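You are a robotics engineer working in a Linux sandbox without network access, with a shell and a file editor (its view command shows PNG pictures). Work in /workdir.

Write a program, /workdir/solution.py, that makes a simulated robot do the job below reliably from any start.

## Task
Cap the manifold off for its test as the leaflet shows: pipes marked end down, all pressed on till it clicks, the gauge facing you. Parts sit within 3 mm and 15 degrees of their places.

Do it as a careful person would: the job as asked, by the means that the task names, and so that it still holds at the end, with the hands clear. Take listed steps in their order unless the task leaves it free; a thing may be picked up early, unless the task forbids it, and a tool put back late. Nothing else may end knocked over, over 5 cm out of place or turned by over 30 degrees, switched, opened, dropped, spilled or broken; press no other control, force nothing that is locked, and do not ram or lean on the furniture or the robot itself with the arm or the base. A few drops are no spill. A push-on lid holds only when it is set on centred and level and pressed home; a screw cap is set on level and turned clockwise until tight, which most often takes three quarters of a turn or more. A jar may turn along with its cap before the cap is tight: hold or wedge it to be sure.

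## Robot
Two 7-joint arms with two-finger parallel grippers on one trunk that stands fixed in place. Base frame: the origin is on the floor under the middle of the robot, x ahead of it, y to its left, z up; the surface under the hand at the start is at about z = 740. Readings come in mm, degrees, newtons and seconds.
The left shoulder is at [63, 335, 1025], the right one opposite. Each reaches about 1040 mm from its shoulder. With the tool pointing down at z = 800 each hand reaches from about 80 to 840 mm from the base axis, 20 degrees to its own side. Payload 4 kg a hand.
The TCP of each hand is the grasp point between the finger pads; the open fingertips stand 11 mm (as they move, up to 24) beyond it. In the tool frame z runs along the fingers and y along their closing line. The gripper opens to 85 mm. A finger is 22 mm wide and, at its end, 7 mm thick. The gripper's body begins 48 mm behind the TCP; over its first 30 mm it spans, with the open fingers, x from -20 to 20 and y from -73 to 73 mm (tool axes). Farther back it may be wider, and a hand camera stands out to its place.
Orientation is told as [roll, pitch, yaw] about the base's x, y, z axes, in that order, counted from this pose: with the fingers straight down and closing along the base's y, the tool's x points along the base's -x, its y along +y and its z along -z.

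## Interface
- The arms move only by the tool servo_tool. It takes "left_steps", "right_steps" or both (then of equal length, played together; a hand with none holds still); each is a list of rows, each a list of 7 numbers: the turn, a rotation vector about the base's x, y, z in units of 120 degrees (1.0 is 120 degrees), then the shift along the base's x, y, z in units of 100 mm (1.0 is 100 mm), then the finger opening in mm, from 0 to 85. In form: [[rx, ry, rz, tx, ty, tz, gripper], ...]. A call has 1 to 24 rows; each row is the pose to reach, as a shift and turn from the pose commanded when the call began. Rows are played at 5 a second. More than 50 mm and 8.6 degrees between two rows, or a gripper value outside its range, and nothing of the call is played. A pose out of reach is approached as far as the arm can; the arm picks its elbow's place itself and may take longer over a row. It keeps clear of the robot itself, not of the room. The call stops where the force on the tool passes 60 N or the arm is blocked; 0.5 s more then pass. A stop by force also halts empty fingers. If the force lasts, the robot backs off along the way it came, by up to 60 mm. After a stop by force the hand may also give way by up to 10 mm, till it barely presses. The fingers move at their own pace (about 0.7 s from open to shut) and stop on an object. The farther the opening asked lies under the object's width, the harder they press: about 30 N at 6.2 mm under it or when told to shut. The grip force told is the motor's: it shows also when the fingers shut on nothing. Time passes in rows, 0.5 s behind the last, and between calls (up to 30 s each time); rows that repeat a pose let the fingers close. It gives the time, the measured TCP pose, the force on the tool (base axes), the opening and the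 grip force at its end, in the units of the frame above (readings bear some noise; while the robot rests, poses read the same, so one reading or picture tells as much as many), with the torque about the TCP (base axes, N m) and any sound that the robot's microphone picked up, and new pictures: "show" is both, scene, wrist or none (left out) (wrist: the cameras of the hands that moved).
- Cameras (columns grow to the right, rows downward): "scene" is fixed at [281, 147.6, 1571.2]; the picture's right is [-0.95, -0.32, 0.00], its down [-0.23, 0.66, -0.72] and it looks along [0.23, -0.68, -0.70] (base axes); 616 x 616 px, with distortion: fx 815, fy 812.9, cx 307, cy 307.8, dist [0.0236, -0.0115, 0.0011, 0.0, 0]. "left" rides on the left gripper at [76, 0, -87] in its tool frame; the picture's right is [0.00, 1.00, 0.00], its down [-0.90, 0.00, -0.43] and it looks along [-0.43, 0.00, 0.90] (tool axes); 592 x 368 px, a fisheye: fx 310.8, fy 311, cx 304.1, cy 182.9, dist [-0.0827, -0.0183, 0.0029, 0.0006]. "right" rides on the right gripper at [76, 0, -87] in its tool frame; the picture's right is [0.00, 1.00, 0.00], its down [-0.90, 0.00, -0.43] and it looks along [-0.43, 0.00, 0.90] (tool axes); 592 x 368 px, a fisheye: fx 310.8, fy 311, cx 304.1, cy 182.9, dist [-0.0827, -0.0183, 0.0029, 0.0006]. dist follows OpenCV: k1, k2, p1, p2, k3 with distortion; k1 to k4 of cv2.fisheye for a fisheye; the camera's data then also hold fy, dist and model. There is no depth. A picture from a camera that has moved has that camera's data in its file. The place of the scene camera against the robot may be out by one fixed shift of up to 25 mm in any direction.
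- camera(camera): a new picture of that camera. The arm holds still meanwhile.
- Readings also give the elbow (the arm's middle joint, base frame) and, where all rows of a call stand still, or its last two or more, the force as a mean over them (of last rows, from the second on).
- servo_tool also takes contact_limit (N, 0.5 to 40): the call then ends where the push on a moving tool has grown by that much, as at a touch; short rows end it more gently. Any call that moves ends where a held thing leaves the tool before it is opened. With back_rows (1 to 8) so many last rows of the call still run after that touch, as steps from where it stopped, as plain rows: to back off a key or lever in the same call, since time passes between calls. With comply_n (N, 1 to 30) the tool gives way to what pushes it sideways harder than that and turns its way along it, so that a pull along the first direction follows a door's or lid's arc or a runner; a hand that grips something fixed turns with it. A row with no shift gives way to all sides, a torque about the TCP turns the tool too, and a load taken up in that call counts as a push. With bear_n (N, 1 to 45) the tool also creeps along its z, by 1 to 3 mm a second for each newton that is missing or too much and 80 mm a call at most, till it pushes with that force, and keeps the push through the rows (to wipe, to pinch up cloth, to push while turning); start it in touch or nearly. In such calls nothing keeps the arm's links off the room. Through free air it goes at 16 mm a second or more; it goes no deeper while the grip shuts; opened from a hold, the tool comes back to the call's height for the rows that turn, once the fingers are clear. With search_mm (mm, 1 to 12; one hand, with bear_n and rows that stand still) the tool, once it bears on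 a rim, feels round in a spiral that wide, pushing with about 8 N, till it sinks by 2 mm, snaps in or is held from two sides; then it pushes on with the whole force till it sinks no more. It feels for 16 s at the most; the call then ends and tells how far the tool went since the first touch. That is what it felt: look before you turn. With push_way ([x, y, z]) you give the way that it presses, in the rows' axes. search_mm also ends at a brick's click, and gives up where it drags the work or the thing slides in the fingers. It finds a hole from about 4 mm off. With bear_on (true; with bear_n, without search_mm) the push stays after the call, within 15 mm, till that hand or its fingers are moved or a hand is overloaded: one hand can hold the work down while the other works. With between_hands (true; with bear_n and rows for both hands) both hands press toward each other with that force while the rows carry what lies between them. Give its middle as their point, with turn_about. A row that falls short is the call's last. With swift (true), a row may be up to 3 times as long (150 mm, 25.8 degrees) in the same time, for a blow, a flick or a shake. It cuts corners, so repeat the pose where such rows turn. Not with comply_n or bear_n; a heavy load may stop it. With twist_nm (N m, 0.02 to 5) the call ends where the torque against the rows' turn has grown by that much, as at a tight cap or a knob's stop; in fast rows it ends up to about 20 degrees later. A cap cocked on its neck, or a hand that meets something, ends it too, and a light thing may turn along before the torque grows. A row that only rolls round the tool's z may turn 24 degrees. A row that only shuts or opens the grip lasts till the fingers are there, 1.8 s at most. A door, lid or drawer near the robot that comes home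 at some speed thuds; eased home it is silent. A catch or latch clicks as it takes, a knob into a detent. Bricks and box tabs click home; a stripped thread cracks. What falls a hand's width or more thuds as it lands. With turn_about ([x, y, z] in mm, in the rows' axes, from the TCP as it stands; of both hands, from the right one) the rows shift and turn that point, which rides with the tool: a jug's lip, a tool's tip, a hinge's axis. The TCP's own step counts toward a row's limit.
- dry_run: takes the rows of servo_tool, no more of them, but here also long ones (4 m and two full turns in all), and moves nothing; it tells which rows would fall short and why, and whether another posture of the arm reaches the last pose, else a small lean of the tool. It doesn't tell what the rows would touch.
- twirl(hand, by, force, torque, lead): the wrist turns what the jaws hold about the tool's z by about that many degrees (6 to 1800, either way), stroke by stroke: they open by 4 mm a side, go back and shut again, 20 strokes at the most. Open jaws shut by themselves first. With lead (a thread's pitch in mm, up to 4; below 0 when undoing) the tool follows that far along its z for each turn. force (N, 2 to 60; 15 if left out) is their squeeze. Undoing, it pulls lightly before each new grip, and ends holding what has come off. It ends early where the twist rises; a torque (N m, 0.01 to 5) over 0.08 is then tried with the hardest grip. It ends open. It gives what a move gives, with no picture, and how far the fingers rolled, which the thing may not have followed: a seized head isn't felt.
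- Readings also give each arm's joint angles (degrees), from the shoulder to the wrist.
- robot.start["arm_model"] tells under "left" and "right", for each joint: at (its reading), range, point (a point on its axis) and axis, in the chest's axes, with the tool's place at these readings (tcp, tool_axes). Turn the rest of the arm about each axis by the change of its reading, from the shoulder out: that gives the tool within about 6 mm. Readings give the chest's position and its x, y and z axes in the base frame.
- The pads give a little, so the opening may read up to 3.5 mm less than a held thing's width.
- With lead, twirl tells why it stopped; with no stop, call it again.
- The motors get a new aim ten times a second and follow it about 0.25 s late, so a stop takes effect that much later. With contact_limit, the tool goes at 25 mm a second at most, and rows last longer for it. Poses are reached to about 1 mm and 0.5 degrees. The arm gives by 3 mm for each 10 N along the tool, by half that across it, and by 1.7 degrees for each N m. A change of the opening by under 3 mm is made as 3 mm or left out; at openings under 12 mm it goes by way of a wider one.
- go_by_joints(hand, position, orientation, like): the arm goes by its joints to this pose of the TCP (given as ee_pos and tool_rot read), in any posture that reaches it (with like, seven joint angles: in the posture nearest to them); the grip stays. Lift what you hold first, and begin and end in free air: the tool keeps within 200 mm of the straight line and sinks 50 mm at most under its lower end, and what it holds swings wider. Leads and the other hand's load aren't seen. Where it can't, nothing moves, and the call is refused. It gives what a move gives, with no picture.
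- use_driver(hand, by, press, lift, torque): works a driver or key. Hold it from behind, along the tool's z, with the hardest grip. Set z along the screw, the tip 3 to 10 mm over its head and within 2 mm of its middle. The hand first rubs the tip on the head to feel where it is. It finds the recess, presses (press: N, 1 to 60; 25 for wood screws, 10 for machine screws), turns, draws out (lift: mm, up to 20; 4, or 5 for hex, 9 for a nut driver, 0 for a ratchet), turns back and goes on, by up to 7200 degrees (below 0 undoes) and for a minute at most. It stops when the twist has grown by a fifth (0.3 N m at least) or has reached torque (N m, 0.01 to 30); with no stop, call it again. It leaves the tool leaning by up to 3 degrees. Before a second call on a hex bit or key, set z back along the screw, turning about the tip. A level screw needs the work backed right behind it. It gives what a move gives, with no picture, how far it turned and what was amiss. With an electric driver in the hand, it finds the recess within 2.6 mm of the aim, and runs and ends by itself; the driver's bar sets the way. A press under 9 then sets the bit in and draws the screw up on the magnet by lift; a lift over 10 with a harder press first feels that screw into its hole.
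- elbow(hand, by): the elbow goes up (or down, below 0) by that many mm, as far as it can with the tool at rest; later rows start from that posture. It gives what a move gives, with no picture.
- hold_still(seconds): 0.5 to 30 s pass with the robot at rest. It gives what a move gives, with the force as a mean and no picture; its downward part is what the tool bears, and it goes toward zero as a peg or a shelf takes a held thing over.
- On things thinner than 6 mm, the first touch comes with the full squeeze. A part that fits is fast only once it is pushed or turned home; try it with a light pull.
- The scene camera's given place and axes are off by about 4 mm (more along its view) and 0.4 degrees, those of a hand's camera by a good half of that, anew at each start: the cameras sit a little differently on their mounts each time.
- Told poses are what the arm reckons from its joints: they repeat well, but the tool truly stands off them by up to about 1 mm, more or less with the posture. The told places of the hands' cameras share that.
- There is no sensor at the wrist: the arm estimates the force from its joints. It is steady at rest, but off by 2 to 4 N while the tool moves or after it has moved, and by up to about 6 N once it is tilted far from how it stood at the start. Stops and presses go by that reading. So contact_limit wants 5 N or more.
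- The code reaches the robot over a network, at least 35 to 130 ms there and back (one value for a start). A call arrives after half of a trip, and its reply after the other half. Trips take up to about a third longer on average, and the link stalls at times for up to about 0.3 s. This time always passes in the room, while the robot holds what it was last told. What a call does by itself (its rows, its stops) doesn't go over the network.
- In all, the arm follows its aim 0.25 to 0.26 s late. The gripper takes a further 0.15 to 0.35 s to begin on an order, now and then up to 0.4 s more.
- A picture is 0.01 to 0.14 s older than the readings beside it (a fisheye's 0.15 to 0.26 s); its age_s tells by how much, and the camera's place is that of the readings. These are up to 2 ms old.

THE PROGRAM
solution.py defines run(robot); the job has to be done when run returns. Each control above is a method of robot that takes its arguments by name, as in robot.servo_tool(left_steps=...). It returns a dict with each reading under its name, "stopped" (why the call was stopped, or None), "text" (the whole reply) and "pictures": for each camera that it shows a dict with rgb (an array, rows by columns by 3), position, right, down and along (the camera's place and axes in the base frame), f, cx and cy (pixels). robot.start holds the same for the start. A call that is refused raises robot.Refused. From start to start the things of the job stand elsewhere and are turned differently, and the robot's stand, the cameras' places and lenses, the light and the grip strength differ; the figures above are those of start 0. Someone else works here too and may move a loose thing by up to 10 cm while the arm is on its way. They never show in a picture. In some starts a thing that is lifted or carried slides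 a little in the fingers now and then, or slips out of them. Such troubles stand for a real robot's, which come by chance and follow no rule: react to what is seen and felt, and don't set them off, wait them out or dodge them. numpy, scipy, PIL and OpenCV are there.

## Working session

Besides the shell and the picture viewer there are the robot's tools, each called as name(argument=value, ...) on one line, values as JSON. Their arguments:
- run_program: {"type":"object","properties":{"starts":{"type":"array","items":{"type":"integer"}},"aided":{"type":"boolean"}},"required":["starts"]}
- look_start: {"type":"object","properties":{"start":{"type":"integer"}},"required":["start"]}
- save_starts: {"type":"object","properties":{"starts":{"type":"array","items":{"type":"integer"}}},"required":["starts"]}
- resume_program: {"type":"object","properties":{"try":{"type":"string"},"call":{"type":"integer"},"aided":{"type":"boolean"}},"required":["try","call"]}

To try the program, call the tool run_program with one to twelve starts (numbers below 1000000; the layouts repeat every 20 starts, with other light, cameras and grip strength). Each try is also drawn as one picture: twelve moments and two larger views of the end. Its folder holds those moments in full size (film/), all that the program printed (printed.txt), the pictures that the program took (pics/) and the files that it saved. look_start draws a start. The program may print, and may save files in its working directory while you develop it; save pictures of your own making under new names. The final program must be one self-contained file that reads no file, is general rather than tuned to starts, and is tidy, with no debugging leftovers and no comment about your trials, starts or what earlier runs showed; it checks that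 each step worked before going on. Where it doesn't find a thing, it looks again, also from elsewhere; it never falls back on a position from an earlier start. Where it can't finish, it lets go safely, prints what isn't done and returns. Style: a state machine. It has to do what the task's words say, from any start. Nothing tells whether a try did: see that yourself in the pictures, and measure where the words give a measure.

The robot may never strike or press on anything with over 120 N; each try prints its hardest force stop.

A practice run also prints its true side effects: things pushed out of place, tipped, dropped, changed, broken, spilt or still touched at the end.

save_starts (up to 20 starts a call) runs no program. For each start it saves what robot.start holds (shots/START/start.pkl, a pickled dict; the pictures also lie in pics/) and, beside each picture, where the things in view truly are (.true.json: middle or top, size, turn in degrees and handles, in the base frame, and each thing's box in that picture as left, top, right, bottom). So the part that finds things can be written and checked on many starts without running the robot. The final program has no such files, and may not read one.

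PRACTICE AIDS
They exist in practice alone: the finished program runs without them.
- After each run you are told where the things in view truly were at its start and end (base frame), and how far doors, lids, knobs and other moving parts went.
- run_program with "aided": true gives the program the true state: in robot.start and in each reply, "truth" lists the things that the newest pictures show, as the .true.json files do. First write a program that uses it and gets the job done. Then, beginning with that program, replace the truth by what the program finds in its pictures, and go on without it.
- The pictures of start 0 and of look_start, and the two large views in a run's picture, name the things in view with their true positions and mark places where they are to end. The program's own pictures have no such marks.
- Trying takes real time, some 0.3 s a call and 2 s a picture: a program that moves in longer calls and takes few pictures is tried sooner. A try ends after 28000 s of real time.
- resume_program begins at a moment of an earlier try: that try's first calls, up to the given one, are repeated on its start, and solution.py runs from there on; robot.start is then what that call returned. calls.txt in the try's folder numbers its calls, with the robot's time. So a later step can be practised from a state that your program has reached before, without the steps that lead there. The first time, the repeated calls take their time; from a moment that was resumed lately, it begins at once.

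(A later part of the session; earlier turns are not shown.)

```bash
cd /workdir && ls && ls src && wc -l src/*.py && python3 drops.py 023 all | head -80
```

```text
brief.py
build.sh
colstat.py
dev.py
devhook.py
drophook.py
drops.py
ed.py
endviews.py
ev.py
exp1.py
geo.py
harness.py
lint.py
mont.py
mounts.pkl
par.sh
pics
reg.py
rp.py
runs
seg.sh
shots
sim.py
solution.py
sounds.py
src
start0
states.py
t1.py
t10.py
t11.py
t12.py
t13.py
t14.py
t15.py
t2.py
t3.py
t4.py
t5.py
t6.py
t7.py
t8.py
t9.py
v
vt.py
a_geometry.py
b_solids.py
c_models.py
d_vision.py
e_world.py
f_arm.py
g_plan.py
h_job.py
   93 src/a_geometry.py
   46 src/b_solids.py
  156 src/c_models.py
  386 src/d_vision.py
  200 src/e_world.py
  165 src/f_arm.py
  195 src/g_plan.py
  415 src/h_job.py
 1656 total
023_start124
   99 ok   blue pipe -15 ([647,-344,762],47,90) SlgRDlgRDlgcip
   190 ok   green pipe -9 ([540,-362,760],90,73) SllgRDlgcip
   256 ok   yellow pipe -11 ([644,-322,762],153,90) SlgRDlgRDlgcip
   333 ok   red pipe -7 ([590,-368,783],90,0) Sllgcip
   378 FAIL liner -6 ([686,-511,747],-47,85) SlSllgRVlgRVlgRV
   439 FAIL liner -10 ([589,-447,753],78,85) SlSlSlSlSlSlSlSlSlSlSlSlSlSlSlSlSlSlSlSlS
   709 FAIL liner -9 ([589,-447,753],78,85),([658,-375,749],92,67) SllgRlgRlgRlgRlSlSlSlSlSlSlSlSlSlSllSlSllSlSllSlS
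   986 ok   liner -8 ([523,-389,747],-61,85),([589,-447,753],78,85),([655,-374,74 SllgRlgRlgRlgRlSlSlgRDlgRDlgcip
   1155 FAIL stop end -2 ([617,-632,760],17,180) pSlgRVlgRVlgRV
   1197 ok   stop end -3 ([637,-572,760],91,0),([617,-632,760],17,180) pSlgRVl
023_start126
   99 ok   blue pipe -12 ([613,-427,754],179,90) SlgRDlgRDlgcip
   175 ok   green pipe -11 ([471,-421,748],20,90) SllgRDlgcip
   239 ok   yellow pipe -9 ([641,-419,754],-25,90) SlgRDlgRDlgcip
   321 ok   red pipe -10 ([562,-318,772],63,67) SlgRDlgcip
   378 FAIL liner -14 ([609,-452,753],28,85) SlSlSlSlSlSlSlgRVlgRVlgRV
   494 FAIL liner -5 ([608,-527,757],-59,180) pSlSlSlSlSlSlSlSlSlSlSlSlSlSlSlSlSlSlSlSlSlSlSlSl
   776 ok   liner -9 ([608,-527,757],-59,180),([663,-339,760],91,43) SlgRDlgcip
   834 ok   liner -5 ([377,-252,747],99,85),([608,-527,757],-59,180) pSlSlSlSlSlSlSlSlSlgRDlgcip
   999 ok   stop end -1 ([633,-653,874],76,0) p
   1015 ok   stop end -6 ([531,-573,753],-178,90) SllgRDlgRDlgcip
   1101 ok   stop end -6 ([440,-495,753],90,90) SlSlgRDlgRDlgcip
   1194 ok   stop end -1 ([633,-488,874],96,0) p
   1210 ok   gauge -9  SlSlS
023_start127
   121 ok   blue pipe -13 ([616,-428,754],1,90) SlgRDlgRDlgcip
   199 ok   green pipe -13 ([540,-376,757],-90,103) SlgRDlgRDlgcip
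   277 ok   yellow pipe -8 ([653,-367,783],90,0) Sllgcip
   320 ok   red pipe -9 ([649,-357,761],1,101) SllgRDlgRDlgcip
   404 ok   liner -11 ([569,-374,751],112,0) SlSlgcip
   451 ok   liner -12 ([612,-352,765],85,0) Sllgcip
   495 ok   liner -11 ([551,-280,761],136,85) SlSlgRDlgcip
   567 FAIL liner -6 ([821,-463,747],74,85) SlSlSlgRlSlSlSlSlSlSlSlSlSlSlSllgRBlgRBBlgRBBlgRB
   849 ok   stop end -7 ([443,-539,754],64,0),([368,-595,754],110,180) Sllgcip
   894 ok   stop end -8 ([436,-555,754],156,180),([368,-595,754],110,180) SlSlgRDlgRDlgcip
   994 FAIL stop end -3 ([286,239,13],-174,90) pSlSlSlgRVlSlSlgRVlSlSllSlSl
   1130 ok   stop end -5 ([391,-477,753],99,90),([286,239,13],-174,90) pSlSlgRDlgcip
   1214 ok   gauge -6  SllgRlSlSlgRDlgcip
023_start129
   111 ok   blue pipe -14 ([630,-344,762],-155,90) SlgRDlgcip
   171 ok   green pipe -11 ([595,-349,762],163,90) SllgRDlgcip
   235 ok   yellow pipe -7 ([650,-402,789],90,0) Sllgcip
   282 ok   red pipe -1 ([633,-488,840],91,0) BSlp
   309 ok   liner -11 ([712,-427,747],-17,85) SllgRDlgRDlllgcip
   411 FAIL liner -5 ([629,-613,753],-100,85) pSlSlSlSlSlSlSlSlSlSlSlSlSlSlSlSlSlSlSlSlSlSlSlSl
   693 FAIL liner -3 ([610,-549,753],62,85),([629,-613,753],-100,85) pSlSlSlSlSlSlSlSlSlSlSlSlSlSlSlSlSlSlSlSlS
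   957 ok   liner -9 ([610,-549,753],62,85),([629,-613,753],-100,85),([667,-346,7 SllgRDlllgcip
   1039 FAIL stop end -5 ([-166,-933,13],29,90) pSlSlSlSlS
   1205 FAIL stop end -3 ([645,-573,760],150,0),([-166,-933,13],29,90) pSlgRVlgRVlgRV
023_start132
   96 ok   blue pipe -12 ([615,-367,783],90,0) Sllgcip
   140 ok   green pipe -6 ([536,-418,748],-2,90) SlSlgRDlgRDBSllgRDlgcip
   255 ok   yellow pipe -10 ([622,-347,762],177,90) SllgRDlgcip
   324 ok   red pipe -7 ([646,-394,754],-146,90) SllgRDlgcip
   389 FAIL liner -10 ([652,-499,752],-179,90) SlSlSlSlSlSlSlSlSlSlSlSlSlSlSlSlSlSlSlS
   631 ok   liner -12 ([561,-344,760],7,90),([652,-499,752],-179,90) SllgRlgRlSllgRDlgRDlgcip
   767 FAIL liner -1 ([689,-527,751],152,180),([652,-499,752],-171,90) pSlSlSlSlSlSlSlSlSlSlSlSlSlSlSlSlSlSlS
   1015 ok   liner -1 ([689,-527,751],152,180),([652,-499,752],-171,90),([737,-481 pSlSlSlgRVlgRlgRVllSlSlgRDlgRDlgcip
   1198 ok   stop end -4 ([460,-483,753],55,90) SllgRDlgRDl
023_start136
   130 ok   blue pipe -14 ([612,-317,797],90,0) Sllgcip
   173 ok   green pipe -14 ([563,-306,762],89,90) SllgRDlgRDlgcip
   260 FAIL yellow pipe -11 ([609,-363,748],-90,90) SllgRVlgRVlgRVlgRVlgRV
   345 ok   red pipe -8 ([622,-377,759],-165,97) SlgRDlgRDlgcip
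   422 ok   liner -12 ([567,-330,761],91,85) SlSlgRDlgRDlgcip
   514 FAIL liner -10 ([618,-468,753],90,85) SlgRVlgRVlgRVlgRV
   568 FAIL liner -4 ([618,-468,753],168,85),([639,-469,753],-98,85) pSlgRlSlSlSlSlSlSlSlSlSlSlSlSlSlSlSlSlSlSlSlSlSlS
   887 ok   stop end -8 ([527,-559,754],76,0) Sllgcip
   933 FAIL stop end -9 ([496,-607,754],-90,180) SlSlgciplgRDlgciplplgRDlgciplgRDlgciplgRDlgcip
   1181 ok   stop end -6 ([532,-520,754],103,0),([633,-600,896],112,180) Sllgcip
   1224 ok   gauge -7  Sl
{'pipe': [23, 24], 'liner': [11, 23], 'end': [11, 16], 'gauge': [3, 3]}
```

```bash
cd /workdir && grep -n "SHOVE\|FAILED" runs/023_*/log.txt | cut -c1-220 | head -100
```

```text
runs/023_start124/log.txt:574:SHOVE liner
runs/023_start124/log.txt:588:SHOVE liner
runs/023_start124/log.txt:602:SHOVE liner
runs/023_start124/log.txt:604:FAILED liner [686.0, -509.0, 746.0]
runs/023_start124/log.txt:1017:FAILED liner [620.0, -451.0, 770.0]
runs/023_start124/log.txt:1472:FAILED liner [725.0, 243.0, 754.0]
runs/023_start124/log.txt:1730:SHOVE stop end
runs/023_start124/log.txt:1744:SHOVE stop end
runs/023_start124/log.txt:1758:SHOVE stop end
runs/023_start124/log.txt:1760:FAILED stop end [617.0, -631.0, 753.0]
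runs/023_start124/log.txt:1800:SHOVE stop end
runs/023_start126/log.txt:669:SHOVE liner
runs/023_start126/log.txt:684:SHOVE liner
runs/023_start126/log.txt:697:SHOVE liner
runs/023_start126/log.txt:698:FAILED liner [609.0, -452.0, 750.0]
runs/023_start126/log.txt:1162:FAILED liner [625.0, -571.0, 771.0]
runs/023_start127/log.txt:1195:FAILED liner [836.0, -62.0, 752.0]
runs/023_start127/log.txt:1480:SHOVE stop end
runs/023_start127/log.txt:1524:SHOVE stop end
runs/023_start127/log.txt:1605:FAILED stop end [798.0, -820.0, 757.0]
runs/023_start129/log.txt:1022:FAILED liner [627.0, -574.0, 771.0]
runs/023_start129/log.txt:1427:FAILED liner [634.0, -544.0, 771.0]
runs/023_start129/log.txt:1692:FAILED stop end [614.0, -640.0, 771.0]
runs/023_start129/log.txt:1731:SHOVE stop end
runs/023_start129/log.txt:1746:SHOVE stop end
runs/023_start129/log.txt:1761:SHOVE stop end
runs/023_start129/log.txt:1763:FAILED stop end [646.0, -574.0, 761.0]
runs/023_start132/log.txt:912:FAILED liner [623.0, -497.0, 771.0]
runs/023_start132/log.txt:1473:FAILED liner [631.0, -542.0, 771.0]
runs/023_start132/log.txt:1554:SHOVE liner
runs/023_start132/log.txt:1589:SHOVE liner
runs/023_start136/log.txt:385:SHOVE yellow pipe
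runs/023_start136/log.txt:403:SHOVE yellow pipe
runs/023_start136/log.txt:423:SHOVE yellow pipe
runs/023_start136/log.txt:442:SHOVE yellow pipe
runs/023_start136/log.txt:456:SHOVE yellow pipe
runs/023_start136/log.txt:458:FAILED yellow pipe [540.0, -363.0, 748.0]
runs/023_start136/log.txt:728:SHOVE liner
runs/023_start136/log.txt:747:SHOVE liner
runs/023_start136/log.txt:767:SHOVE liner
runs/023_start136/log.txt:782:SHOVE liner
runs/023_start136/log.txt:784:FAILED liner [612.0, -470.0, 754.0]
runs/023_start136/log.txt:1296:FAILED liner [636.0, -479.0, 762.0]
runs/023_start136/log.txt:1699:FAILED stop end [631.0, -601.0, 890.0]
```

```bash
cd /workdir && cat src/h_job.py
```

```text
# ------------------------------------------------------------------------------------ job

@dataclass
class Step:
    """A part that is to go on, and where that is in the manifold's frame."""
    name: str
    place: tuple
    tries: int = 0


def leaflet_steps():
    """The leaflet's order. Each row is filled from its far end, so that nothing is carried past a pipe."""
    far_first = list(zip(OUTLET_COLOURS, SPINDLES, OUTLETS))[::-1]
    steps = [Step(f"{colour} handle", spindle) for colour, spindle, _ in far_first]
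    steps += [Step(f"{colour} pipe", outlet) for colour, _, outlet in far_first]
    steps += [Step(name, outlet) for name in ("liner", "stop end") for _, _, outlet in far_first]
    return steps + [Step("gauge", PORT)]


# In the manifold's frame: the tool's poses for calibrating, and the points for surveying and searching.
CALIBRATION_VIEWS = [((60, 0, 150), (0, -22, 0)), ((82, -66, 150), (0, 0, 0)), ((82, 64, 150), (0, 0, 0)),
                     ((37, 0, 160), (0, 0, 0)), ((37, 0, 160), (0, 0, 90)), ((37, 0, 160), (0, 0, 180)),
                     ((-3, 0, 150), (0, -22, 180)), ((37, 0, 130), (0, 20, 180))]
SURVEY_POINTS = [(0, -200, 0), (-140, -180, 0), (-140, 0, 0), (-140, 180, 0), (-50, 260, 0), (30, 230, 0)]
SEARCH_POINTS = list(product((-300, -150, 0, 130), range(-420, 561, 140), [0]))
SAG = 20  # how far a part may slide down in the fingers
HEAVY = ("stop end", "gauge")  # the parts for which that is looked at
MOST_TRIES, MOST_MISHAPS, MOST_STATES = 14, 30, 400


class Job:
    """The state machine. Each state is a method that returns the next one; None ends the job."""

    def __init__(self, robot):
        self.robot, self.arm, self.world = robot, Arm(robot), World()
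        self.balance = colour_balance(robot.start["pictures"]["right"]["rgb"])
        self.mount = np.eye(4)
        self.steps = leaflet_steps()
        self.part = None  # the one being fitted
        self.last_known = None  # its position
        self.strayed = set()  # the parts that may lie any way up
        self.sightings = None  # the search for it, while one is under way
        self.misses = []  # the tool's poses in which the fingers did not get it
        self.views = []  # the close pictures of the part
        self.held = None  # the grasp, while the part is in the fingers
        self.clicks_due = 0
        self.surveyed = False
        self.mishaps = 0

    def run(self):
        state = self.find_manifold
        for passed in count():
            if state not in (self.give_up, self.finish) and (passed > MOST_STATES or self.mishaps > MOST_MISHAPS):
                state = self.give_up
            try:
                state = state()
            except (Slipped, Blocked, self.robot.Refused) as trouble:
                self.mishaps += 1
                print(f"{state.__name__}: {trouble.__doc__ or 'Refused.'} {trouble}")
                state = {self.give_up: self.finish, self.finish: None}.get(state, self.back_off)
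            if state is None:
                return

    # Helpers

    @property
    def fitting(self):
        return FITTINGS[self.part.kind]

    @property
    def home(self):
        """The frame of the part once it is on."""
        return self.world.manifold.frame @ shift(*self.steps[0].place[:2], self.fitting.home)

    def picture(self):
        arm = self.arm
        return Picture(arm.reply["pictures"]["right"], arm.tool, arm.opening, self.balance, self.mount)

    def outline(self):
        """Points on the hand and on what it holds, in the tool's frame."""
        if self.held:
            load = apply(self.held.in_hand, self.part.corners)
            return np.vstack([hand_points(round(self.held.width))[::3], load, load + 8 * Z])
        return np.vstack([hand_points(round(opening))[::3] for opening in (self.arm.opening, self.arm.grip)])

    def way_to(self, goal):
        self.arm.make_room(goal)
        return route(self.world, self.arm.aim, goal, self.outline())

    def travel(self, goal, **options):
        self.arm.follow(self.way_to(goal), LADEN if self.held else BRISK, **options)

    def pictures_from(self, tools):
        """A picture from each pose that there is a way to, or from as near it as is safe and in reach."""
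        for tool in tools:
            rise, = self.world.headroom([apply(drawn_in(tool), self.outline())])
            legs = self.way_to(drawn_in(shift(z=max(rise, 0)) @ tool))
            if self.arm.can_follow(legs):
                self.arm.follow(legs, **PICTURE)
                yield self.picture()

    def look_about(self):
        """The poses in which the part seems to lie: where it was last, from there outward, from other sides."""
        world, part = self.world, self.part
        yield placed(self.home, self.last_known)
        points = sorted(apply(world.manifold.frame, SEARCH_POINTS), key=lambda point: length(point - self.last_known))
        for number, yaw, least in ((6, 0, GOOD), (3, 180, 0.4), (len(points), 0, 0.4), (16, 90, POOR)):
            for picture in self.pictures_from(viewpoint(point, 280, 12, yaw) for point in points[:number]):
                for _ in range(3):
                    frame = world.seek(picture, part, True, least)
                    if frame is None:
                        break
                    yield frame

    def first_reachable(self, grasps):
        """The first of these grasps that is unlike those that failed and that the arm can get to."""
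        fresh = (grasp for grasp in grasps if not any(is_near(grasp.tool, miss, 8, 25) for miss in self.misses))
        for grasp in islice(fresh, 40):
            if self.arm.can_follow([*self.way_to(grasp.backed(42)), [grasp.tool]]):
                return grasp
        return None

    def close_on(self, grasp):
        """Takes the part from just before this grasp, and tells whether it is in the fingers."""
        arm = self.arm
        arm.settle(grasp.backed(self.standoff(grasp)))
        if not arm.touch(grasp.tool):
            arm.set_grip(0)
            if abs(arm.opening - grasp.width) < 3.5:
                x, _, z = apply(inverse(arm.tool), grasp.frame[:3, 3])
                in_hand = placed(grasp.in_hand, (x, grasp.in_hand[1, 3], z))
                self.held = Grasp(arm.tool, arm.tool @ in_hand, grasp.width, grasp.opening)
                self.part.frame, self.misses = None, []
                return True
            arm.set_grip(grasp.opening)
        arm.move(grasp.backed(42), CAREFUL)
        self.misses.append(grasp.tool)
        self.strayed.add(self.part)
        return False

    def standoff(self, grasp):
        """How far back from a grasp the fingertips are just clear of the part."""
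        return fingertip(grasp.opening) - apply(grasp.in_hand, self.part.corners)[:, 2].min() + 6

    def let_go(self):
        """Opens the fingers and draws them off the part."""
        held, self.held = self.held, None
        self.part.frame = self.arm.tool @ held.in_hand
        self.last_known = self.part.position
        self.arm.set_grip(held.width + 12)
        self.arm.move(self.arm.aim @ shift(z=-self.standoff(held) - 8), CAREFUL)

    def liner_is_in(self):
        """A liner adds so little to its pipe's height that its flange has to be seen: it has no colour."""
        picture = self.picture()
        ring = [(-6 * np.cos(angle), 6 * np.sin(angle), self.part.high[2]) for angle in np.linspace(-1.5, 1.5, 13)]
        columns, rows = picture.project(apply(self.home, ring)).round().astype(int).T
        colours = picture.rgb[rows, columns]
        return np.median(colours.min(1) / (colours.max(1) + 1)) > 0.65

    def is_in_place(self):
        """Whether the part stands in or on its place, the right way round."""
        home = shift(z=self.fitting.depth / 2) @ self.home
        near = any(is_near(frame, home, self.fitting.depth / 2 + 2, 12) for frame in twins(self.part))
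        return near and apart(self.part.frame, home) < 3.5

    # States

    def find_manifold(self):
        manifold = self.world.manifold
        manifold.frame = self.world.seek(self.picture(), manifold) if self.arm.reply["pictures"] else None
        for x, y in product((480, 600, 360), (-500, -700, -300)):
            if manifold.frame is not None:
                return self.calibrate
            self.arm.move(tool_pose((x, y, BENCH + 290)), **PICTURE)
            manifold.frame = self.world.seek(self.picture(), manifold)
        return self.give_up if manifold.frame is None else self.calibrate

    def calibrate(self):
        """Measures the manifold and the camera's mount together."""
        manifold = self.world.manifold
        self.mount = np.eye(4)
        pictures = list(self.pictures_from(manifold.frame @ tool_pose(*view) for view in CALIBRATION_VIEWS))
        found = calibrate(pictures, manifold.frame)
        if found is None:
            self.world.decoys.append((str(manifold), manifold.position))
            raise Blocked("the manifold's sockets were not made out")
        self.mount, manifold.frame = found
        self.world.bench = manifold.position[2]
        self.world.leaflet = leaflet_foot(pictures, manifold.frame)
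        return self.survey

    def survey(self):
        world = self.world
        points = apply(world.manifold.frame, SURVEY_POINTS)
        pictures = list(self.pictures_from(viewpoint(point, 270) for point in points))
        world.find(pictures, [world.rack])
        world.find(pictures, world.parts)
        self.surveyed = True
        return self.choose

    def choose(self):
        if not self.steps:
            return self.finish
        step, world = self.steps[0], self.world
        step.tries += 1
        self.sightings = None
        if step.tries > MOST_TRIES:
            return self.give_up
        if self.part is None:
            def distance(part):
                return np.inf if part.frame is None else length(part.position - world.manifold.position)

            self.part = min((part for part in world.loose() if str(part) == step.name), key=distance)
            self.last_known = (world.manifold if self.part.frame is None else self.part).position
            self.clicks_due = self.arm.clicks + self.fitting.clicks
        return self.search if self.part.frame is None else self.locate

    def search(self):
        """Goes on with the search for a part that is not where it was."""
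        self.strayed.add(self.part)
        self.arm.grip = 85
        self.sightings = self.sightings or self.look_about()
        self.part.frame = next(self.sightings, None)
        if self.part.frame is not None:
            return self.locate
        self.world.decoys, self.misses = [], []
        self.steps[0].tries += MOST_TRIES // 2
        return self.choose

    def locate(self):
        """Takes a close look at the part, from several sides if it may have fallen."""
        world, part, any_way = self.world, self.part, self.part in self.strayed
        expected = part.position
        self.arm.untwist()
        self.arm.grip = 85 if any_way else self.fitting.width + 16
        sides = [viewpoint(expected, 170, 35, yaw) for yaw in (0, 90, 180, -50)] if any_way else []
        self.views = list(islice(self.pictures_from([viewpoint(expected, 170), *filter(within_reach, sides)]), 4))
        frame = world.examine(self.views, part, any_way) if self.views else None
        if any_way and (frame is None or sum(apart(miss, frame) < 45 for miss in self.misses) > 3):
            world.decoys.append((str(part), expected))
            return self.search
        if frame is None:
            part.frame = world.seek(self.views[0], part, any_way=True) if self.views else None
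            self.strayed.add(part)
            return self.choose
        part.frame, self.last_known = frame, frame[:3, 3]
        if length((part.position - expected)[:2]) > 45:
            return self.choose
        if any_way and part.kind == "pipe" and marked_end(self.views, frame) > 0:
            frame = frame @ turn(X, 180)
        world.forget_moved(self.views[0])
        world.find(self.views[:1], world.loose())
        part.frame = frame
        return self.press if self.is_in_place() else self.grasp

    def grasp(self):
        """Takes an upright part as it has to be held for fitting, after a last look."""
        world, part, arm = self.world, self.part, self.arm
        grasp = self.first_reachable(fitting_grasps(world, part))
        if grasp is None:
            return self.right
        arm.grip = grasp.opening
        self.travel(grasp.backed(self.standoff(grasp) + 6), **PICTURE)
        picture = self.picture()
        frame, _ = world.fit([self.views[0], picture], part, grasp.frame, ON_BENCH[:2 if part.kind in ROUND else 3])
        found = world.agreement([picture], part, frame)
        if found.seen > 0.5 and found.match < POOR or length((frame - grasp.frame)[:3, 3]) > 3:
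            return self.choose
        if part.kind == "pipe" and marked_end([picture], frame) > 0:
            part.frame = frame @ turn(X, 180)
            return self.right
        grasp = Grasp(frame @ inverse(grasp.in_hand), frame, grasp.width, grasp.opening)
        return self.carry if self.close_on(grasp) else self.choose

    def right(self):
        """Takes a part that has fallen over or is hemmed in, to set it down in the open."""
        grasp = self.first_reachable(righting_grasps(self.world, self.part))
        self.strayed.add(self.part)
        if grasp is None:
            return self.shove
        self.arm.grip = grasp.opening
        self.travel(grasp.backed(max(self.standoff(grasp), 42)))
        if not self.close_on(grasp):
            return self.choose
        self.arm.move(self.held.backed(12), CAREFUL)
        return self.put_down

    def shove(self):
        """Pushes a part gently along, if it lies where the fingers can't get round it."""
        arm, part = self.arm, self.part
        shove = self.first_reachable(shoves(self.world, part))
        if shove is None:
            self.steps[0].tries += 3
            return self.choose
        arm.set_grip(0)
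        self.travel(shove.backed(42))
        arm.settle(shove.backed(42))
        if arm.touch(shove.tool) or arm.touch(shift(*(shove.frame - part.frame)[:3, 3]) @ shove.tool):
            self.misses.append(shove.tool)
        part.frame = shift(*(arm.tool - shove.tool)[:2, 3]) @ part.frame
        arm.move(arm.aim @ shift(z=-42), CAREFUL)
        return self.choose

    def put_down(self):
        """Sets the part down in the open: upright if it can be, else on its side, else as it is held."""
        world, part, arm = self.world, self.part, self.arm
        spots = free_spots(world, part)
        rests = [*rests_by_merit(part), (self.held.frame, 25)]
        ways = (placements(world, part, self.held, *rest, spots) for rest in rests)
        place = self.first_reachable(place for places in ways for place in islice(places, 10))
        place = place or self.held
        self.travel(shift(z=SAG + 3) @ place.tool, rest=2)
        arm.touch(shift(z=-1.5) @ place.tool, 6)
        self.let_go()
        self.strayed.add(part)
        return self.choose

    def carry(self):
        """Brings the part over its place, and looks how a heavy one sits in the fingers."""
        arm, part, held = self.arm, self.part, self.held
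        above = shift(z=self.fitting.depth + SAG) @ self.home @ inverse(held.in_hand)
        self.travel(above, **(PICTURE if part.kind in HEAVY else dict(rest=2)))
        if abs(arm.opening - held.width) > 3.5:
            raise Slipped()
        if part.kind in HEAVY:
            frame = arm.tool @ held.in_hand
            window = Window(self.picture(), part, frame, self.world.others(), margin=16)
            frame, _ = refine([window], frame, [(*arm.tool[:3, 2], 0, 0, 0)], step=4)
            if agreement([window], frame).quality > POOR:
                self.held = Grasp(arm.tool, frame, held.width, held.opening)
        return self.insert

    def insert(self):
        """Lowers the part into its place, feeling for the hole if it lands on the rim."""
        arm, fitting = self.arm, self.fitting
        home = self.home @ inverse(self.held.in_hand)

        def sunk():
            return fitting.depth - (arm.tool - home)[2, 3]

        for spiral in (4, 7):
            arm.settle(placed(home, (*home[:2, 3], arm.tool[2, 3])))
            arm.touch(shift(z=fitting.short) @ home, 9)
            if sunk() < 5:
                arm.bear(9, 5, search_mm=spiral)
            if 5 <= sunk() < fitting.depth + 4 and apart(arm.tool, home) < 8:
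                self.let_go()
                return self.press
            arm.move(shift(z=sunk() + 8) @ arm.aim, CAREFUL)
        return self.put_down

    def press(self):
        """Presses the part home with the closed fingertips, till it clicks and stands at its height."""
        arm, part, depth = self.arm, self.part, self.fitting.depth
        home = self.home @ shift(z=part.high[2] + fingertip(0)) @ DOWN
        arm.set_grip(0)
        if apart(arm.tool, home) > 10 or part in self.strayed:
            self.travel(shift(z=depth + 15) @ home)
        for force in (36, 41, 45):
            arm.settle(placed(home, (*home[:2, 3], arm.aim[2, 3])))
            entered = arm.touch(shift(z=-9) @ home) and -4 < (arm.tool - home)[2, 3] < depth - 3
            if entered:
                arm.bear(force, 7)
            top = arm.tool[2, 3]
            arm.move(shift(z=50) @ arm.aim, CAREFUL, **(PICTURE if part.kind == "liner" else {}))
            if not entered or part.kind == "liner" and not self.liner_is_in():
                break
            if abs(top - home[2, 3]) < 2.8 and (arm.clicks >= self.clicks_due or force == 45):
                return self.tick_off
        self.strayed.add(part)
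        return self.choose

    def tick_off(self):
        if self.arm.clicks < self.clicks_due:
            print(f"The {self.part} stands at its height, but no click was heard.")
        self.part.frame = self.home
        self.world.seated.append(self.part)
        self.steps.pop(0)
        self.part = None
        return self.choose

    def back_off(self):
        """After a slip or a stop: draws the hand away. A part lost over its place may have dropped into it."""
        arm = self.arm
        if self.part:
            self.strayed.add(self.part)
        lost = self.held and abs(arm.opening - self.held.width) > 3.5
        if lost:
            self.held, self.last_known = None, np.append(arm.tool[:2, 3], self.world.bench + 30)
        for goal in (drawn_in(arm.aim @ shift(z=-25)), drawn_in(shift(z=25) @ arm.aim)):
            if arm.can_follow([[goal]]):
                arm.move(goal, CAREFUL)
                break
        if not self.surveyed:
            return self.find_manifold
        if lost and apart(arm.tool, self.home) < 30:
            return self.press
        return self.put_down if self.held else self.choose

    def give_up(self):
        print("Not done:", ", ".join(step.name for step in self.steps))
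        if self.held:
            self.put_down()
        return self.finish if self.surveyed else None

    def finish(self):
        self.arm.grip = 85
        self.travel(drawn_in(shift(z=self.world.bench + 300 - self.arm.aim[2, 3]) @ self.arm.aim))
        if not self.steps:
            print("The manifold is capped off.")


def run(robot):
    Job(robot).run()
```

```bash
cd /workdir && cat src/g_plan.py && cat src/f_arm.py
```

```text
# ------------------------------------------------------------------------------- planning

@dataclass(frozen=True)
class Fitting:
    """How a kind of part is held and seated."""
    width: float  # between the fingers
    tips: float  # the height of the fingertips in the part's frame
    home: float  # the height of its middle in the manifold's frame, once it is on
    depth: float  # how far it goes in or on
    short: float  # how far short of home the fingers let it go
    clicks: int  # as it goes home


FITTINGS = {"handle": Fitting(14, -7, 71.5, 9.5, 1, 1), "pipe": Fitting(15, 0, 98.7, 22, 3, 1),
            "liner": Fitting(15, 3, 131, 21.8, 10, 0), "stop end": Fitting(26, -11, 133.5, 23.5, 3, 1),
            "gauge": Fitting(49, -6, 98, 21.5, 3, 1)}

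# Where else a part can be held: the closing line, the width along it and the point between the pads.
HOLDS = {"handle": [(Y, 14, (0, 0, 0)), (X, 41, (0, 0, 3)), (Z, 20, (0, 0, 0)), (Y, 6, (16, 0, 3)),
                    (X, 41, (0, 2, 0))],
         "pipe": [(X, 15, (0, 0, along)) for along in (0, 18, -18, 36, -36)],
         "liner": [(X, 11, (0, 0, -4)), (X, 15, (0, 0, 10)), (Z, 23, (0, 0, 0))],
         "stop end": [(X, 26, (0, 0, 0)), (Z, 29, (0, 0, 0))],
         "gauge": [(Y, 49, DIAL), (X, 24, DIAL), ((Y + Z) / 2 ** 0.5, 49, DIAL), ((Y - Z) / 2 ** 0.5, 49, DIAL),
                   (Y, 15, (0, 0, -24)), (X, 15, (0, 0, -24))]}


@dataclass
class Grasp:
    tool: np.ndarray
    frame: np.ndarray  # the part's, turned as its symmetry allows
    width: float
    opening: int  # on the way to and from the part

    @property
    def in_hand(self):
        return inverse(self.tool) @ self.frame

    def backed(self, by):
        return self.tool @ shift(z=-by)


def twins(part):
    """The frames that leave a part looking the same."""
    step = 15 if part.kind in ROUND else 180 if part.kind == "handle" else 360
    return [part.frame @ turn(Z, angle) for angle in range(0, 360, step)]


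def hand_at(grasp):
    """Points on the hand at a grasp, both open and closed."""
    return apply(grasp.tool, np.vstack([hand_points(grasp.opening), hand_points(round(grasp.width))]))


def room_for(world, part, grasp):
    """How near the open hand comes to other things on its way down to a grasp; below 0 if there is no way."""
    if not (within_reach(grasp.tool) and within_reach(grasp.backed(42))):
        return -1
    points = hand_at(grasp)
    between_pads = apply(grasp.tool, finger_pieces(0)[0])
    if (points[:, 2] - world.ground(points)).min() < 1 or world.clearances(between_pads, part).min() < -2:
        return -1
    room = np.inf
    for back, up in ((0, 0), (10, 0), (20, 0), (30, 0), (42, 0), (42, 25), (42, 50), (42, 80)):
        points = apply(shift(z=up) @ grasp.backed(back), hand_points(grasp.opening))
        room = min(room, world.clearances(points, part).min())
        if room < 0:
            break
    return room


def fits_round(part, grasp):
    """Whether the hand meets the part nowhere but where it is to hold it."""
    points = np.vstack([apply(grasp.backed(back), hand_points(round(grasp.width) + 2)) for back in (0, 3)])
    return part.distances(points, 1).min() > 0


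def with_free_tips(world, part, grasps):
    """The grasps whose fingertips are in nothing: a quick first sifting."""
    tips = np.vstack([apply(grasp.tool, tip_points(grasp.opening)) for grasp in grasps])
    free = (world.clearances(tips, part) > 0) & (tips[:, 2] > world.ground(tips))
    return [grasp for grasp, each in zip(grasps, free.reshape(len(grasps), -1)) if each.all()]


def fitting_grasps(world, part):
    """The clear grasps from straight above with which an upright part can be fitted."""
    fitting = FITTINGS[part.kind]
    hold = shift(z=fitting.tips + fingertip(fitting.width)) @ DOWN
    frames = sorted(twins(part), key=lambda frame: abs(angles_of(frame @ hold)[2])) if lean(part.frame) < 8 else []
    for spare, room in ((16, 3), (8, 2)):
        for frame in frames:
            grasp = Grasp(frame @ hold, frame, fitting.width, fitting.width + spare)
            if room_for(world, part, grasp) > room:
                yield grasp


def any_grasps(part):
    """Grasps of a part however it lies, the deep, the steep and the central ones first."""
    rated, covered = [], set()
    for frame, (rank, (axis, width, point)), side in product(twins(part), enumerate(HOLDS[part.kind]), (1, -1)):
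        closing, middle = side * frame[:3, :3] @ axis, apply(frame, point)
        key = (*closing.round(2), *middle.round())
        if abs(closing[2]) > 0.72 or key in covered:
            continue
        covered.add(key)
        steep = tool_pose(middle, (np.degrees(np.arcsin(closing[2])), 0, heading(closing) - 90))
        base = rank / 2 + 6 * abs(closing[2]) + abs(heading(closing) - 90) / 200
        for tilt, depth, aside, spare in product(range(-60, 61, 15), (12, 8, 5, 2), (0, 4, -4, 8, -8), (12, 6)):
            tool = steep @ turn(Y, tilt) @ shift(aside, 0, depth - fingertip(width))
            cost = base + abs(tilt) / 20 + 12 / depth + aside ** 2 / 16 + 12 / spare
            rated.append((Grasp(tool, frame, width, width + spare), -cost))
    return [grasp for grasp, _ in ranked(rated)]


def free_spots(world, part):
    """Places on the bench in front of the manifold, the roomy and near ones first."""
    spots = apply(world.manifold.frame, list(product(range(-230, -90, 26), range(-240, 180, 30), [0])))
    detours = np.linalg.norm(spots - apply(world.manifold.frame, (-130, -30, 0)), axis=1)
    return spots[np.argsort(detours / 10 - world.clearances(spots + 15 * Z, part, 75))[:12]]


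def awkwardness(frame):
    """How hard a lying part is to right: the hand leans best across the line from the shoulder."""
    outward = turn(Z, heading(frame[:3, 3] - SHOULDER))[:3, 0]
    return np.abs(outward @ frame[:3, :3]) @ (0, 1, 2)


def placements(world, part, grasp, rest, drop, spots):
    """The clear ways to set a held part down on one of the spots, resting like this or at most so far above."""
    def holding(frame):
        return Grasp(frame @ inverse(grasp.in_hand), frame, grasp.width, grasp.opening)

    low = holding(placed(rest, -Z * part.bottom(placed(rest, 0))))
    lift = max(1.5 - hand_at(low)[:, 2].min(), 0) if lean(low.tool @ DOWN) < 65 else np.inf
    for spot in spots if lift <= drop else []:
        frames = [shift(*spot + lift * Z) @ turn(Z, angle) @ low.frame for angle in range(0, 360, 10)]
        for place in map(holding, sorted(frames, key=awkwardness)):
            if room_for(world, part, place) > 8:
                yield place


def rests_by_merit(part):
    """How to set a part down, and from how high at most. One that is upside down goes on its side first."""
    rests = [headings[0] for headings in rests_of(part.kind)]
    return [(rest, 3.5 if lean(rest) < 1 else 8) for rest in rests if lean(rest) < 135]


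def righting_grasps(world, part):
    """The clear grasps after which a part can be set down in the open, those that right it first."""
    grasps, spots = with_free_tips(world, part, any_grasps(part)), free_spots(world, part)

    @lru_cache(maxsize=None)
    def room(index):
        return room_for(world, part, grasps[index]) if fits_round(part, grasps[index]) else -1

    for (rest, drop), least in product(rests_by_merit(part), (4, 1.5)):
        for index, grasp in enumerate(grasps):
            leads_there = (rest @ inverse(grasp.in_hand))[2, 2] < -0.42
            if leads_there and room(index) > least and any(placements(world, part, grasp, rest, drop, spots[:4])):
                yield grasp
    for least in (3, 1.5, 0):
        yield from (grasp for index, grasp in enumerate(grasps) if room(index) > least)


def shoves(world, part):
    """The clear ways for the closed fingertips to push a hemmed-in part to where it has more room.

    Each is given as a grasp: the tool's pose behind the part, and the part's frame at the end.
    """
    corners, rated = apply(part.frame, part.corners), []
    for bearing, far in product(range(0, 360, 15), (30, 50, 80, 120)):
        path = np.outer(range(0, far + 1, 10), turn(Z, bearing)[:3, 0])
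        swept = np.vstack([corners + step for step in path])
        if world.clearances(swept, part).min() > -2.5 and world.ground(swept).max() < world.bench + 15:
            rated.append((path, world.clearances(corners + path[-1], part, 30).mean() - far / 30))
    for path, _ in ranked(rated):
        middle = placed(turn(Z, heading(path[-1])), part.position)
        behind = middle @ shift(apply(inverse(middle), corners)[:, 0].min() - 15)
        for roll, yaw, aside in product((0, 15, -15, 30, -30), range(0, 360, 90), (0, 4, -4)):
            tool = behind @ shift(y=aside) @ turn(X, roll) @ turn(Z, yaw) @ DOWN @ shift(z=-fingertip(0))
            if all(room_for(world, part, Grasp(shift(*step) @ tool, part.frame, 0, 0)) > 1.5 for step in path):
                yield Grasp(tool, shift(*path[-1]) @ part.frame, 0, 0)


def route(world, start, goal, points):
    """Legs that take the points (in the tool's frame) up, across as low as is safe, and down."""
    poses = along([start, goal], 15)
    for _ in range(2):  # rising shortens the reach, and drawing in changes what lies below
        heights = np.array([each[2, 3] for each in poses])
        heights += np.maximum(world.headroom([apply(each, points) for each in poses]), 0)
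        for _ in range(len(poses) ** 2):  # pulled taut
            heights[1:-1] = np.maximum(heights[1:-1], (heights[:-2] + heights[2:]) / 2)
        poses = [drawn_in(placed(each, (*each[:2, 3], height))) for each, height in zip(poses, heights)]
    return [poses[:1], poses[1:], [goal]]


# ------------------------------------------------------------------------------------ arm

DOWN = turn(Y, 180)  # the tool with its fingers straight down
CAMERA = np.array([76, 0, -87])  # in the tool's frame
SHOULDER = np.array([60, -335, 1025])
UPPER_ARM, FOREARM, HAND = 421, 314, 310
REACH = 731  # from the shoulder to the wrist
PARK, PARK_POSTURE = [400, -500, 1060], [0, 15, 30, 90, -8, 76, -143]  # a place high in free air, and its joints
BRISK, LADEN, CAREFUL, CREEP = 40, 28, 16, 4  # mm a row
PICTURE = dict(rest=3, show="wrist")  # ends a move with a picture, taken at rest


class Slipped(Exception):
    """The part has left the fingers."""


class Blocked(Exception):
    """The arm has met something, or has not got where it was sent."""


def tool_pose(position, angles=(0, 0, 0)):
    return pose(position, Rotation.from_euler("xyz", angles, degrees=True).as_rotvec(degrees=True)) @ DOWN


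def angles_of(tool):
    """The tool's lean, as a turn about x and y, and its yaw within the span that the wrist can turn through."""
    hand = tool @ DOWN
    axis = np.cross(Z, hand[:3, 2])
    swing = axis * lean(hand) / (length(axis) + 1e-12)
    return np.array([*swing[:2], (heading((pose(rotation=-swing) @ hand)[:3, 0]) + 70) % 360 - 70])


def along(waypoints, pace):
    """Evenly spaced poses through the waypoints, from the first to the last."""
    values = np.array([(*point[:3, 3], *angles_of(point)) for point in waypoints])
    changes = np.diff(values, axis=0)
    turning = np.hypot(changes[:, 3], changes[:, 4]) + np.abs(changes[:, 5])
    passed = np.cumsum([0, *np.maximum(np.linalg.norm(changes[:, :3], axis=1) / pace, turning / 8) + 1e-6])
    marks = np.linspace(0, passed[-1], 1 + int(np.ceil(passed[-1])))
    rows = np.array([np.interp(marks, passed, each) for each in values.T]).T
    return [pose(row[:3], (*row[3:5], 0)) @ turn(Z, row[5]) @ DOWN for row in rows]


def viewpoint(point, height, slant=8, yaw=0):
    """The tool's pose from which the camera, so high above a point, sees it at this slant."""
    yaw = max(yaw, heading(point - SHOULDER) - 5)
    tool = tool_pose((0, 0, 0), (0, 0, yaw))
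    eye = point + apply(turn(Z, yaw), (-height * np.tan(np.radians(slant)), 0, height))
    return placed(tool, eye - apply(tool, CAMERA))


def within_reach(tool):
    """Whether the arm gets to this pose with its elbow up, and its wrist neither straight nor at an end."""
    wrist = apply(tool, (0, 0, -HAND)) - SHOULDER
    span, bearing = length(wrist), heading(wrist)
    if not 260 < span < REACH:
        return False
    droop = np.arccos((span ** 2 + FOREARM ** 2 - UPPER_ARM ** 2) / (2 * span * FOREARM)) - np.arcsin(wrist[2] / span)
    forearm = turn(Z, bearing) @ turn(Y, 90 + np.degrees(droop))
    swivel, bend, twist = Rotation.from_matrix((forearm.T @ tool)[:3, :3]).as_euler("ZYZ", degrees=True)
    yaw = angles_of(tool)[2] - bearing
    twist = yaw - (twist + yaw + 180) % 360 + 180
    least_bend, least_twist = (12, -20) if lean(tool @ DOWN) < 20 else (28, 8)
    return abs(swivel) < 100 and least_bend < bend < 110 and least_twist < twist < 348


def drawn_in(tool):
    """The pose, moved level towards the shoulder as far as it takes to be in easy reach."""
    wrist = apply(tool, (0, 0, -HAND)) - SHOULDER
    excess = 1 - np.sqrt((REACH - 7) ** 2 - wrist[2] ** 2) / length(wrist[:2])
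    return shift(*-max(excess, 0) * wrist[:2]) @ tool


class Arm:
    """The right arm: its measured pose (tool), the pose last asked of it (aim), and its moves."""

    def __init__(self, robot):
        self.robot = robot
        self.grip = 85  # the opening asked for
        self.clicks = 0  # catches heard to take, less those heard to let go
        self.read(robot.start)
        self.aim = self.tool

    def read(self, reply):
        self.reply = reply
        self.tool = tool_pose(reply["right_ee_pos"], reply["right_tool_rot"])
        self.opening = reply["right_gripper_width"]

    def row(self, goal):
        return [*turn_between(self.aim, goal) / 120, *(goal - self.aim)[:3, 3] / 100, self.grip]

    def servo(self, poses, **options):
        """Plays one call's rows, and tells whether a touch that was asked for ended them."""
        self.read(self.robot.servo_tool(right_steps=[self.row(each) for each in poses], **options))
        goal, tool = poses[-1], self.tool
        position = np.where(np.abs(goal - tool)[:3, 3] < 1.6, goal[:3, 3], tool[:3, 3])
        self.aim = placed(goal if length(turn_between(goal, tool)) < 1.2 else tool, position)
        heard = " ".join(re.findall(r"heard: (.*)", self.reply["text"]))
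        self.clicks += heard.count("snap") - heard.count("pop")
        stopped = self.reply["stopped"]
        if stopped and "left the tool" in stopped:
            raise Slipped()
        if stopped and not {"contact_limit", "bear_n"} & set(options):
            raise Blocked(stopped)
        if "out of reach" in self.reply["text"]:
            raise Blocked("out of reach")
        return bool(stopped)

    def follow(self, legs, pace=BRISK, rest=0, **options):
        """Goes along each leg, a list of waypoints, in turn, and rests at the end for so many rows."""
        poses = [self.aim]
        for leg in legs:
            poses += along([poses[-1], *leg], pace)[1:]
        poses = poses[1:] + poses[-1:] * rest
        while len(poses) > 22:
            if self.servo(poses[:19], **{key: options[key] for key in options if key != "show"}):
                return True
            poses = along([self.aim, poses[19]], 1.2 * pace)[1:] + poses[20:]
        return self.servo(poses, **options)

    def move(self, goal, pace=BRISK, **options):
        return self.follow([[goal]], pace, **options)

    def touch(self, goal, force=8):
        """Creeps to the goal, and tells whether something was met on the way."""
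        return self.move(goal, CREEP, contact_limit=force)

    def settle(self, goal):
        """Goes to the goal as exactly as the arm can."""
        for _ in range(2):
            if is_near(self.tool, goal, 1, 0.7):
                return
            self.move(goal, CAREFUL, rest=3)
        if not is_near(self.tool, goal, 2.5, 3):
            raise Blocked("the pose was not reached")

    def bear(self, force, rows, **options):
        self.servo([self.aim] * rows, bear_n=force, **options)

        self.grip = opening
        self.servo([self.aim] * 2)

    def can_follow(self, legs):
        poses = [self.aim]
        for leg in legs:
            way = along([poses[-1], *leg], BRISK)
            poses += [way[index] for index in np.unique(np.linspace(1, len(way) - 1, 24 // len(legs)).astype(int))]
        return "fall short" not in self.robot.dry_run(right_steps=[self.row(each) for each in poses[1:]])["text"]

    def untwist(self):
        """Near the trunk the shoulder can turn over, which spoils the reach. This brings it back."""
        if abs(self.reply["right_joint angles"][2]) > 80:
            self.move(drawn_in(placed(self.aim, (*self.aim[:2, 3], PARK[2]))))
            self.read(self.robot.go_by_joints(hand="right", position=PARK, orientation=[0, 0, 0], like=PARK_POSTURE))
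            self.aim = self.tool

    def make_room(self, goal):
        """Draws the left hand aside if the right one is to come near it."""
        lack = goal[1, 3] + 180 - self.reply["left_ee_pos"][1]
        if lack > 0:
            steps = np.linspace(0, min(lack + 150, 500), 14)[1:]
            self.read(self.robot.servo_tool(left_steps=[[0, 0, 0, 0, step / 100, 0, 85] for step in steps]))
```

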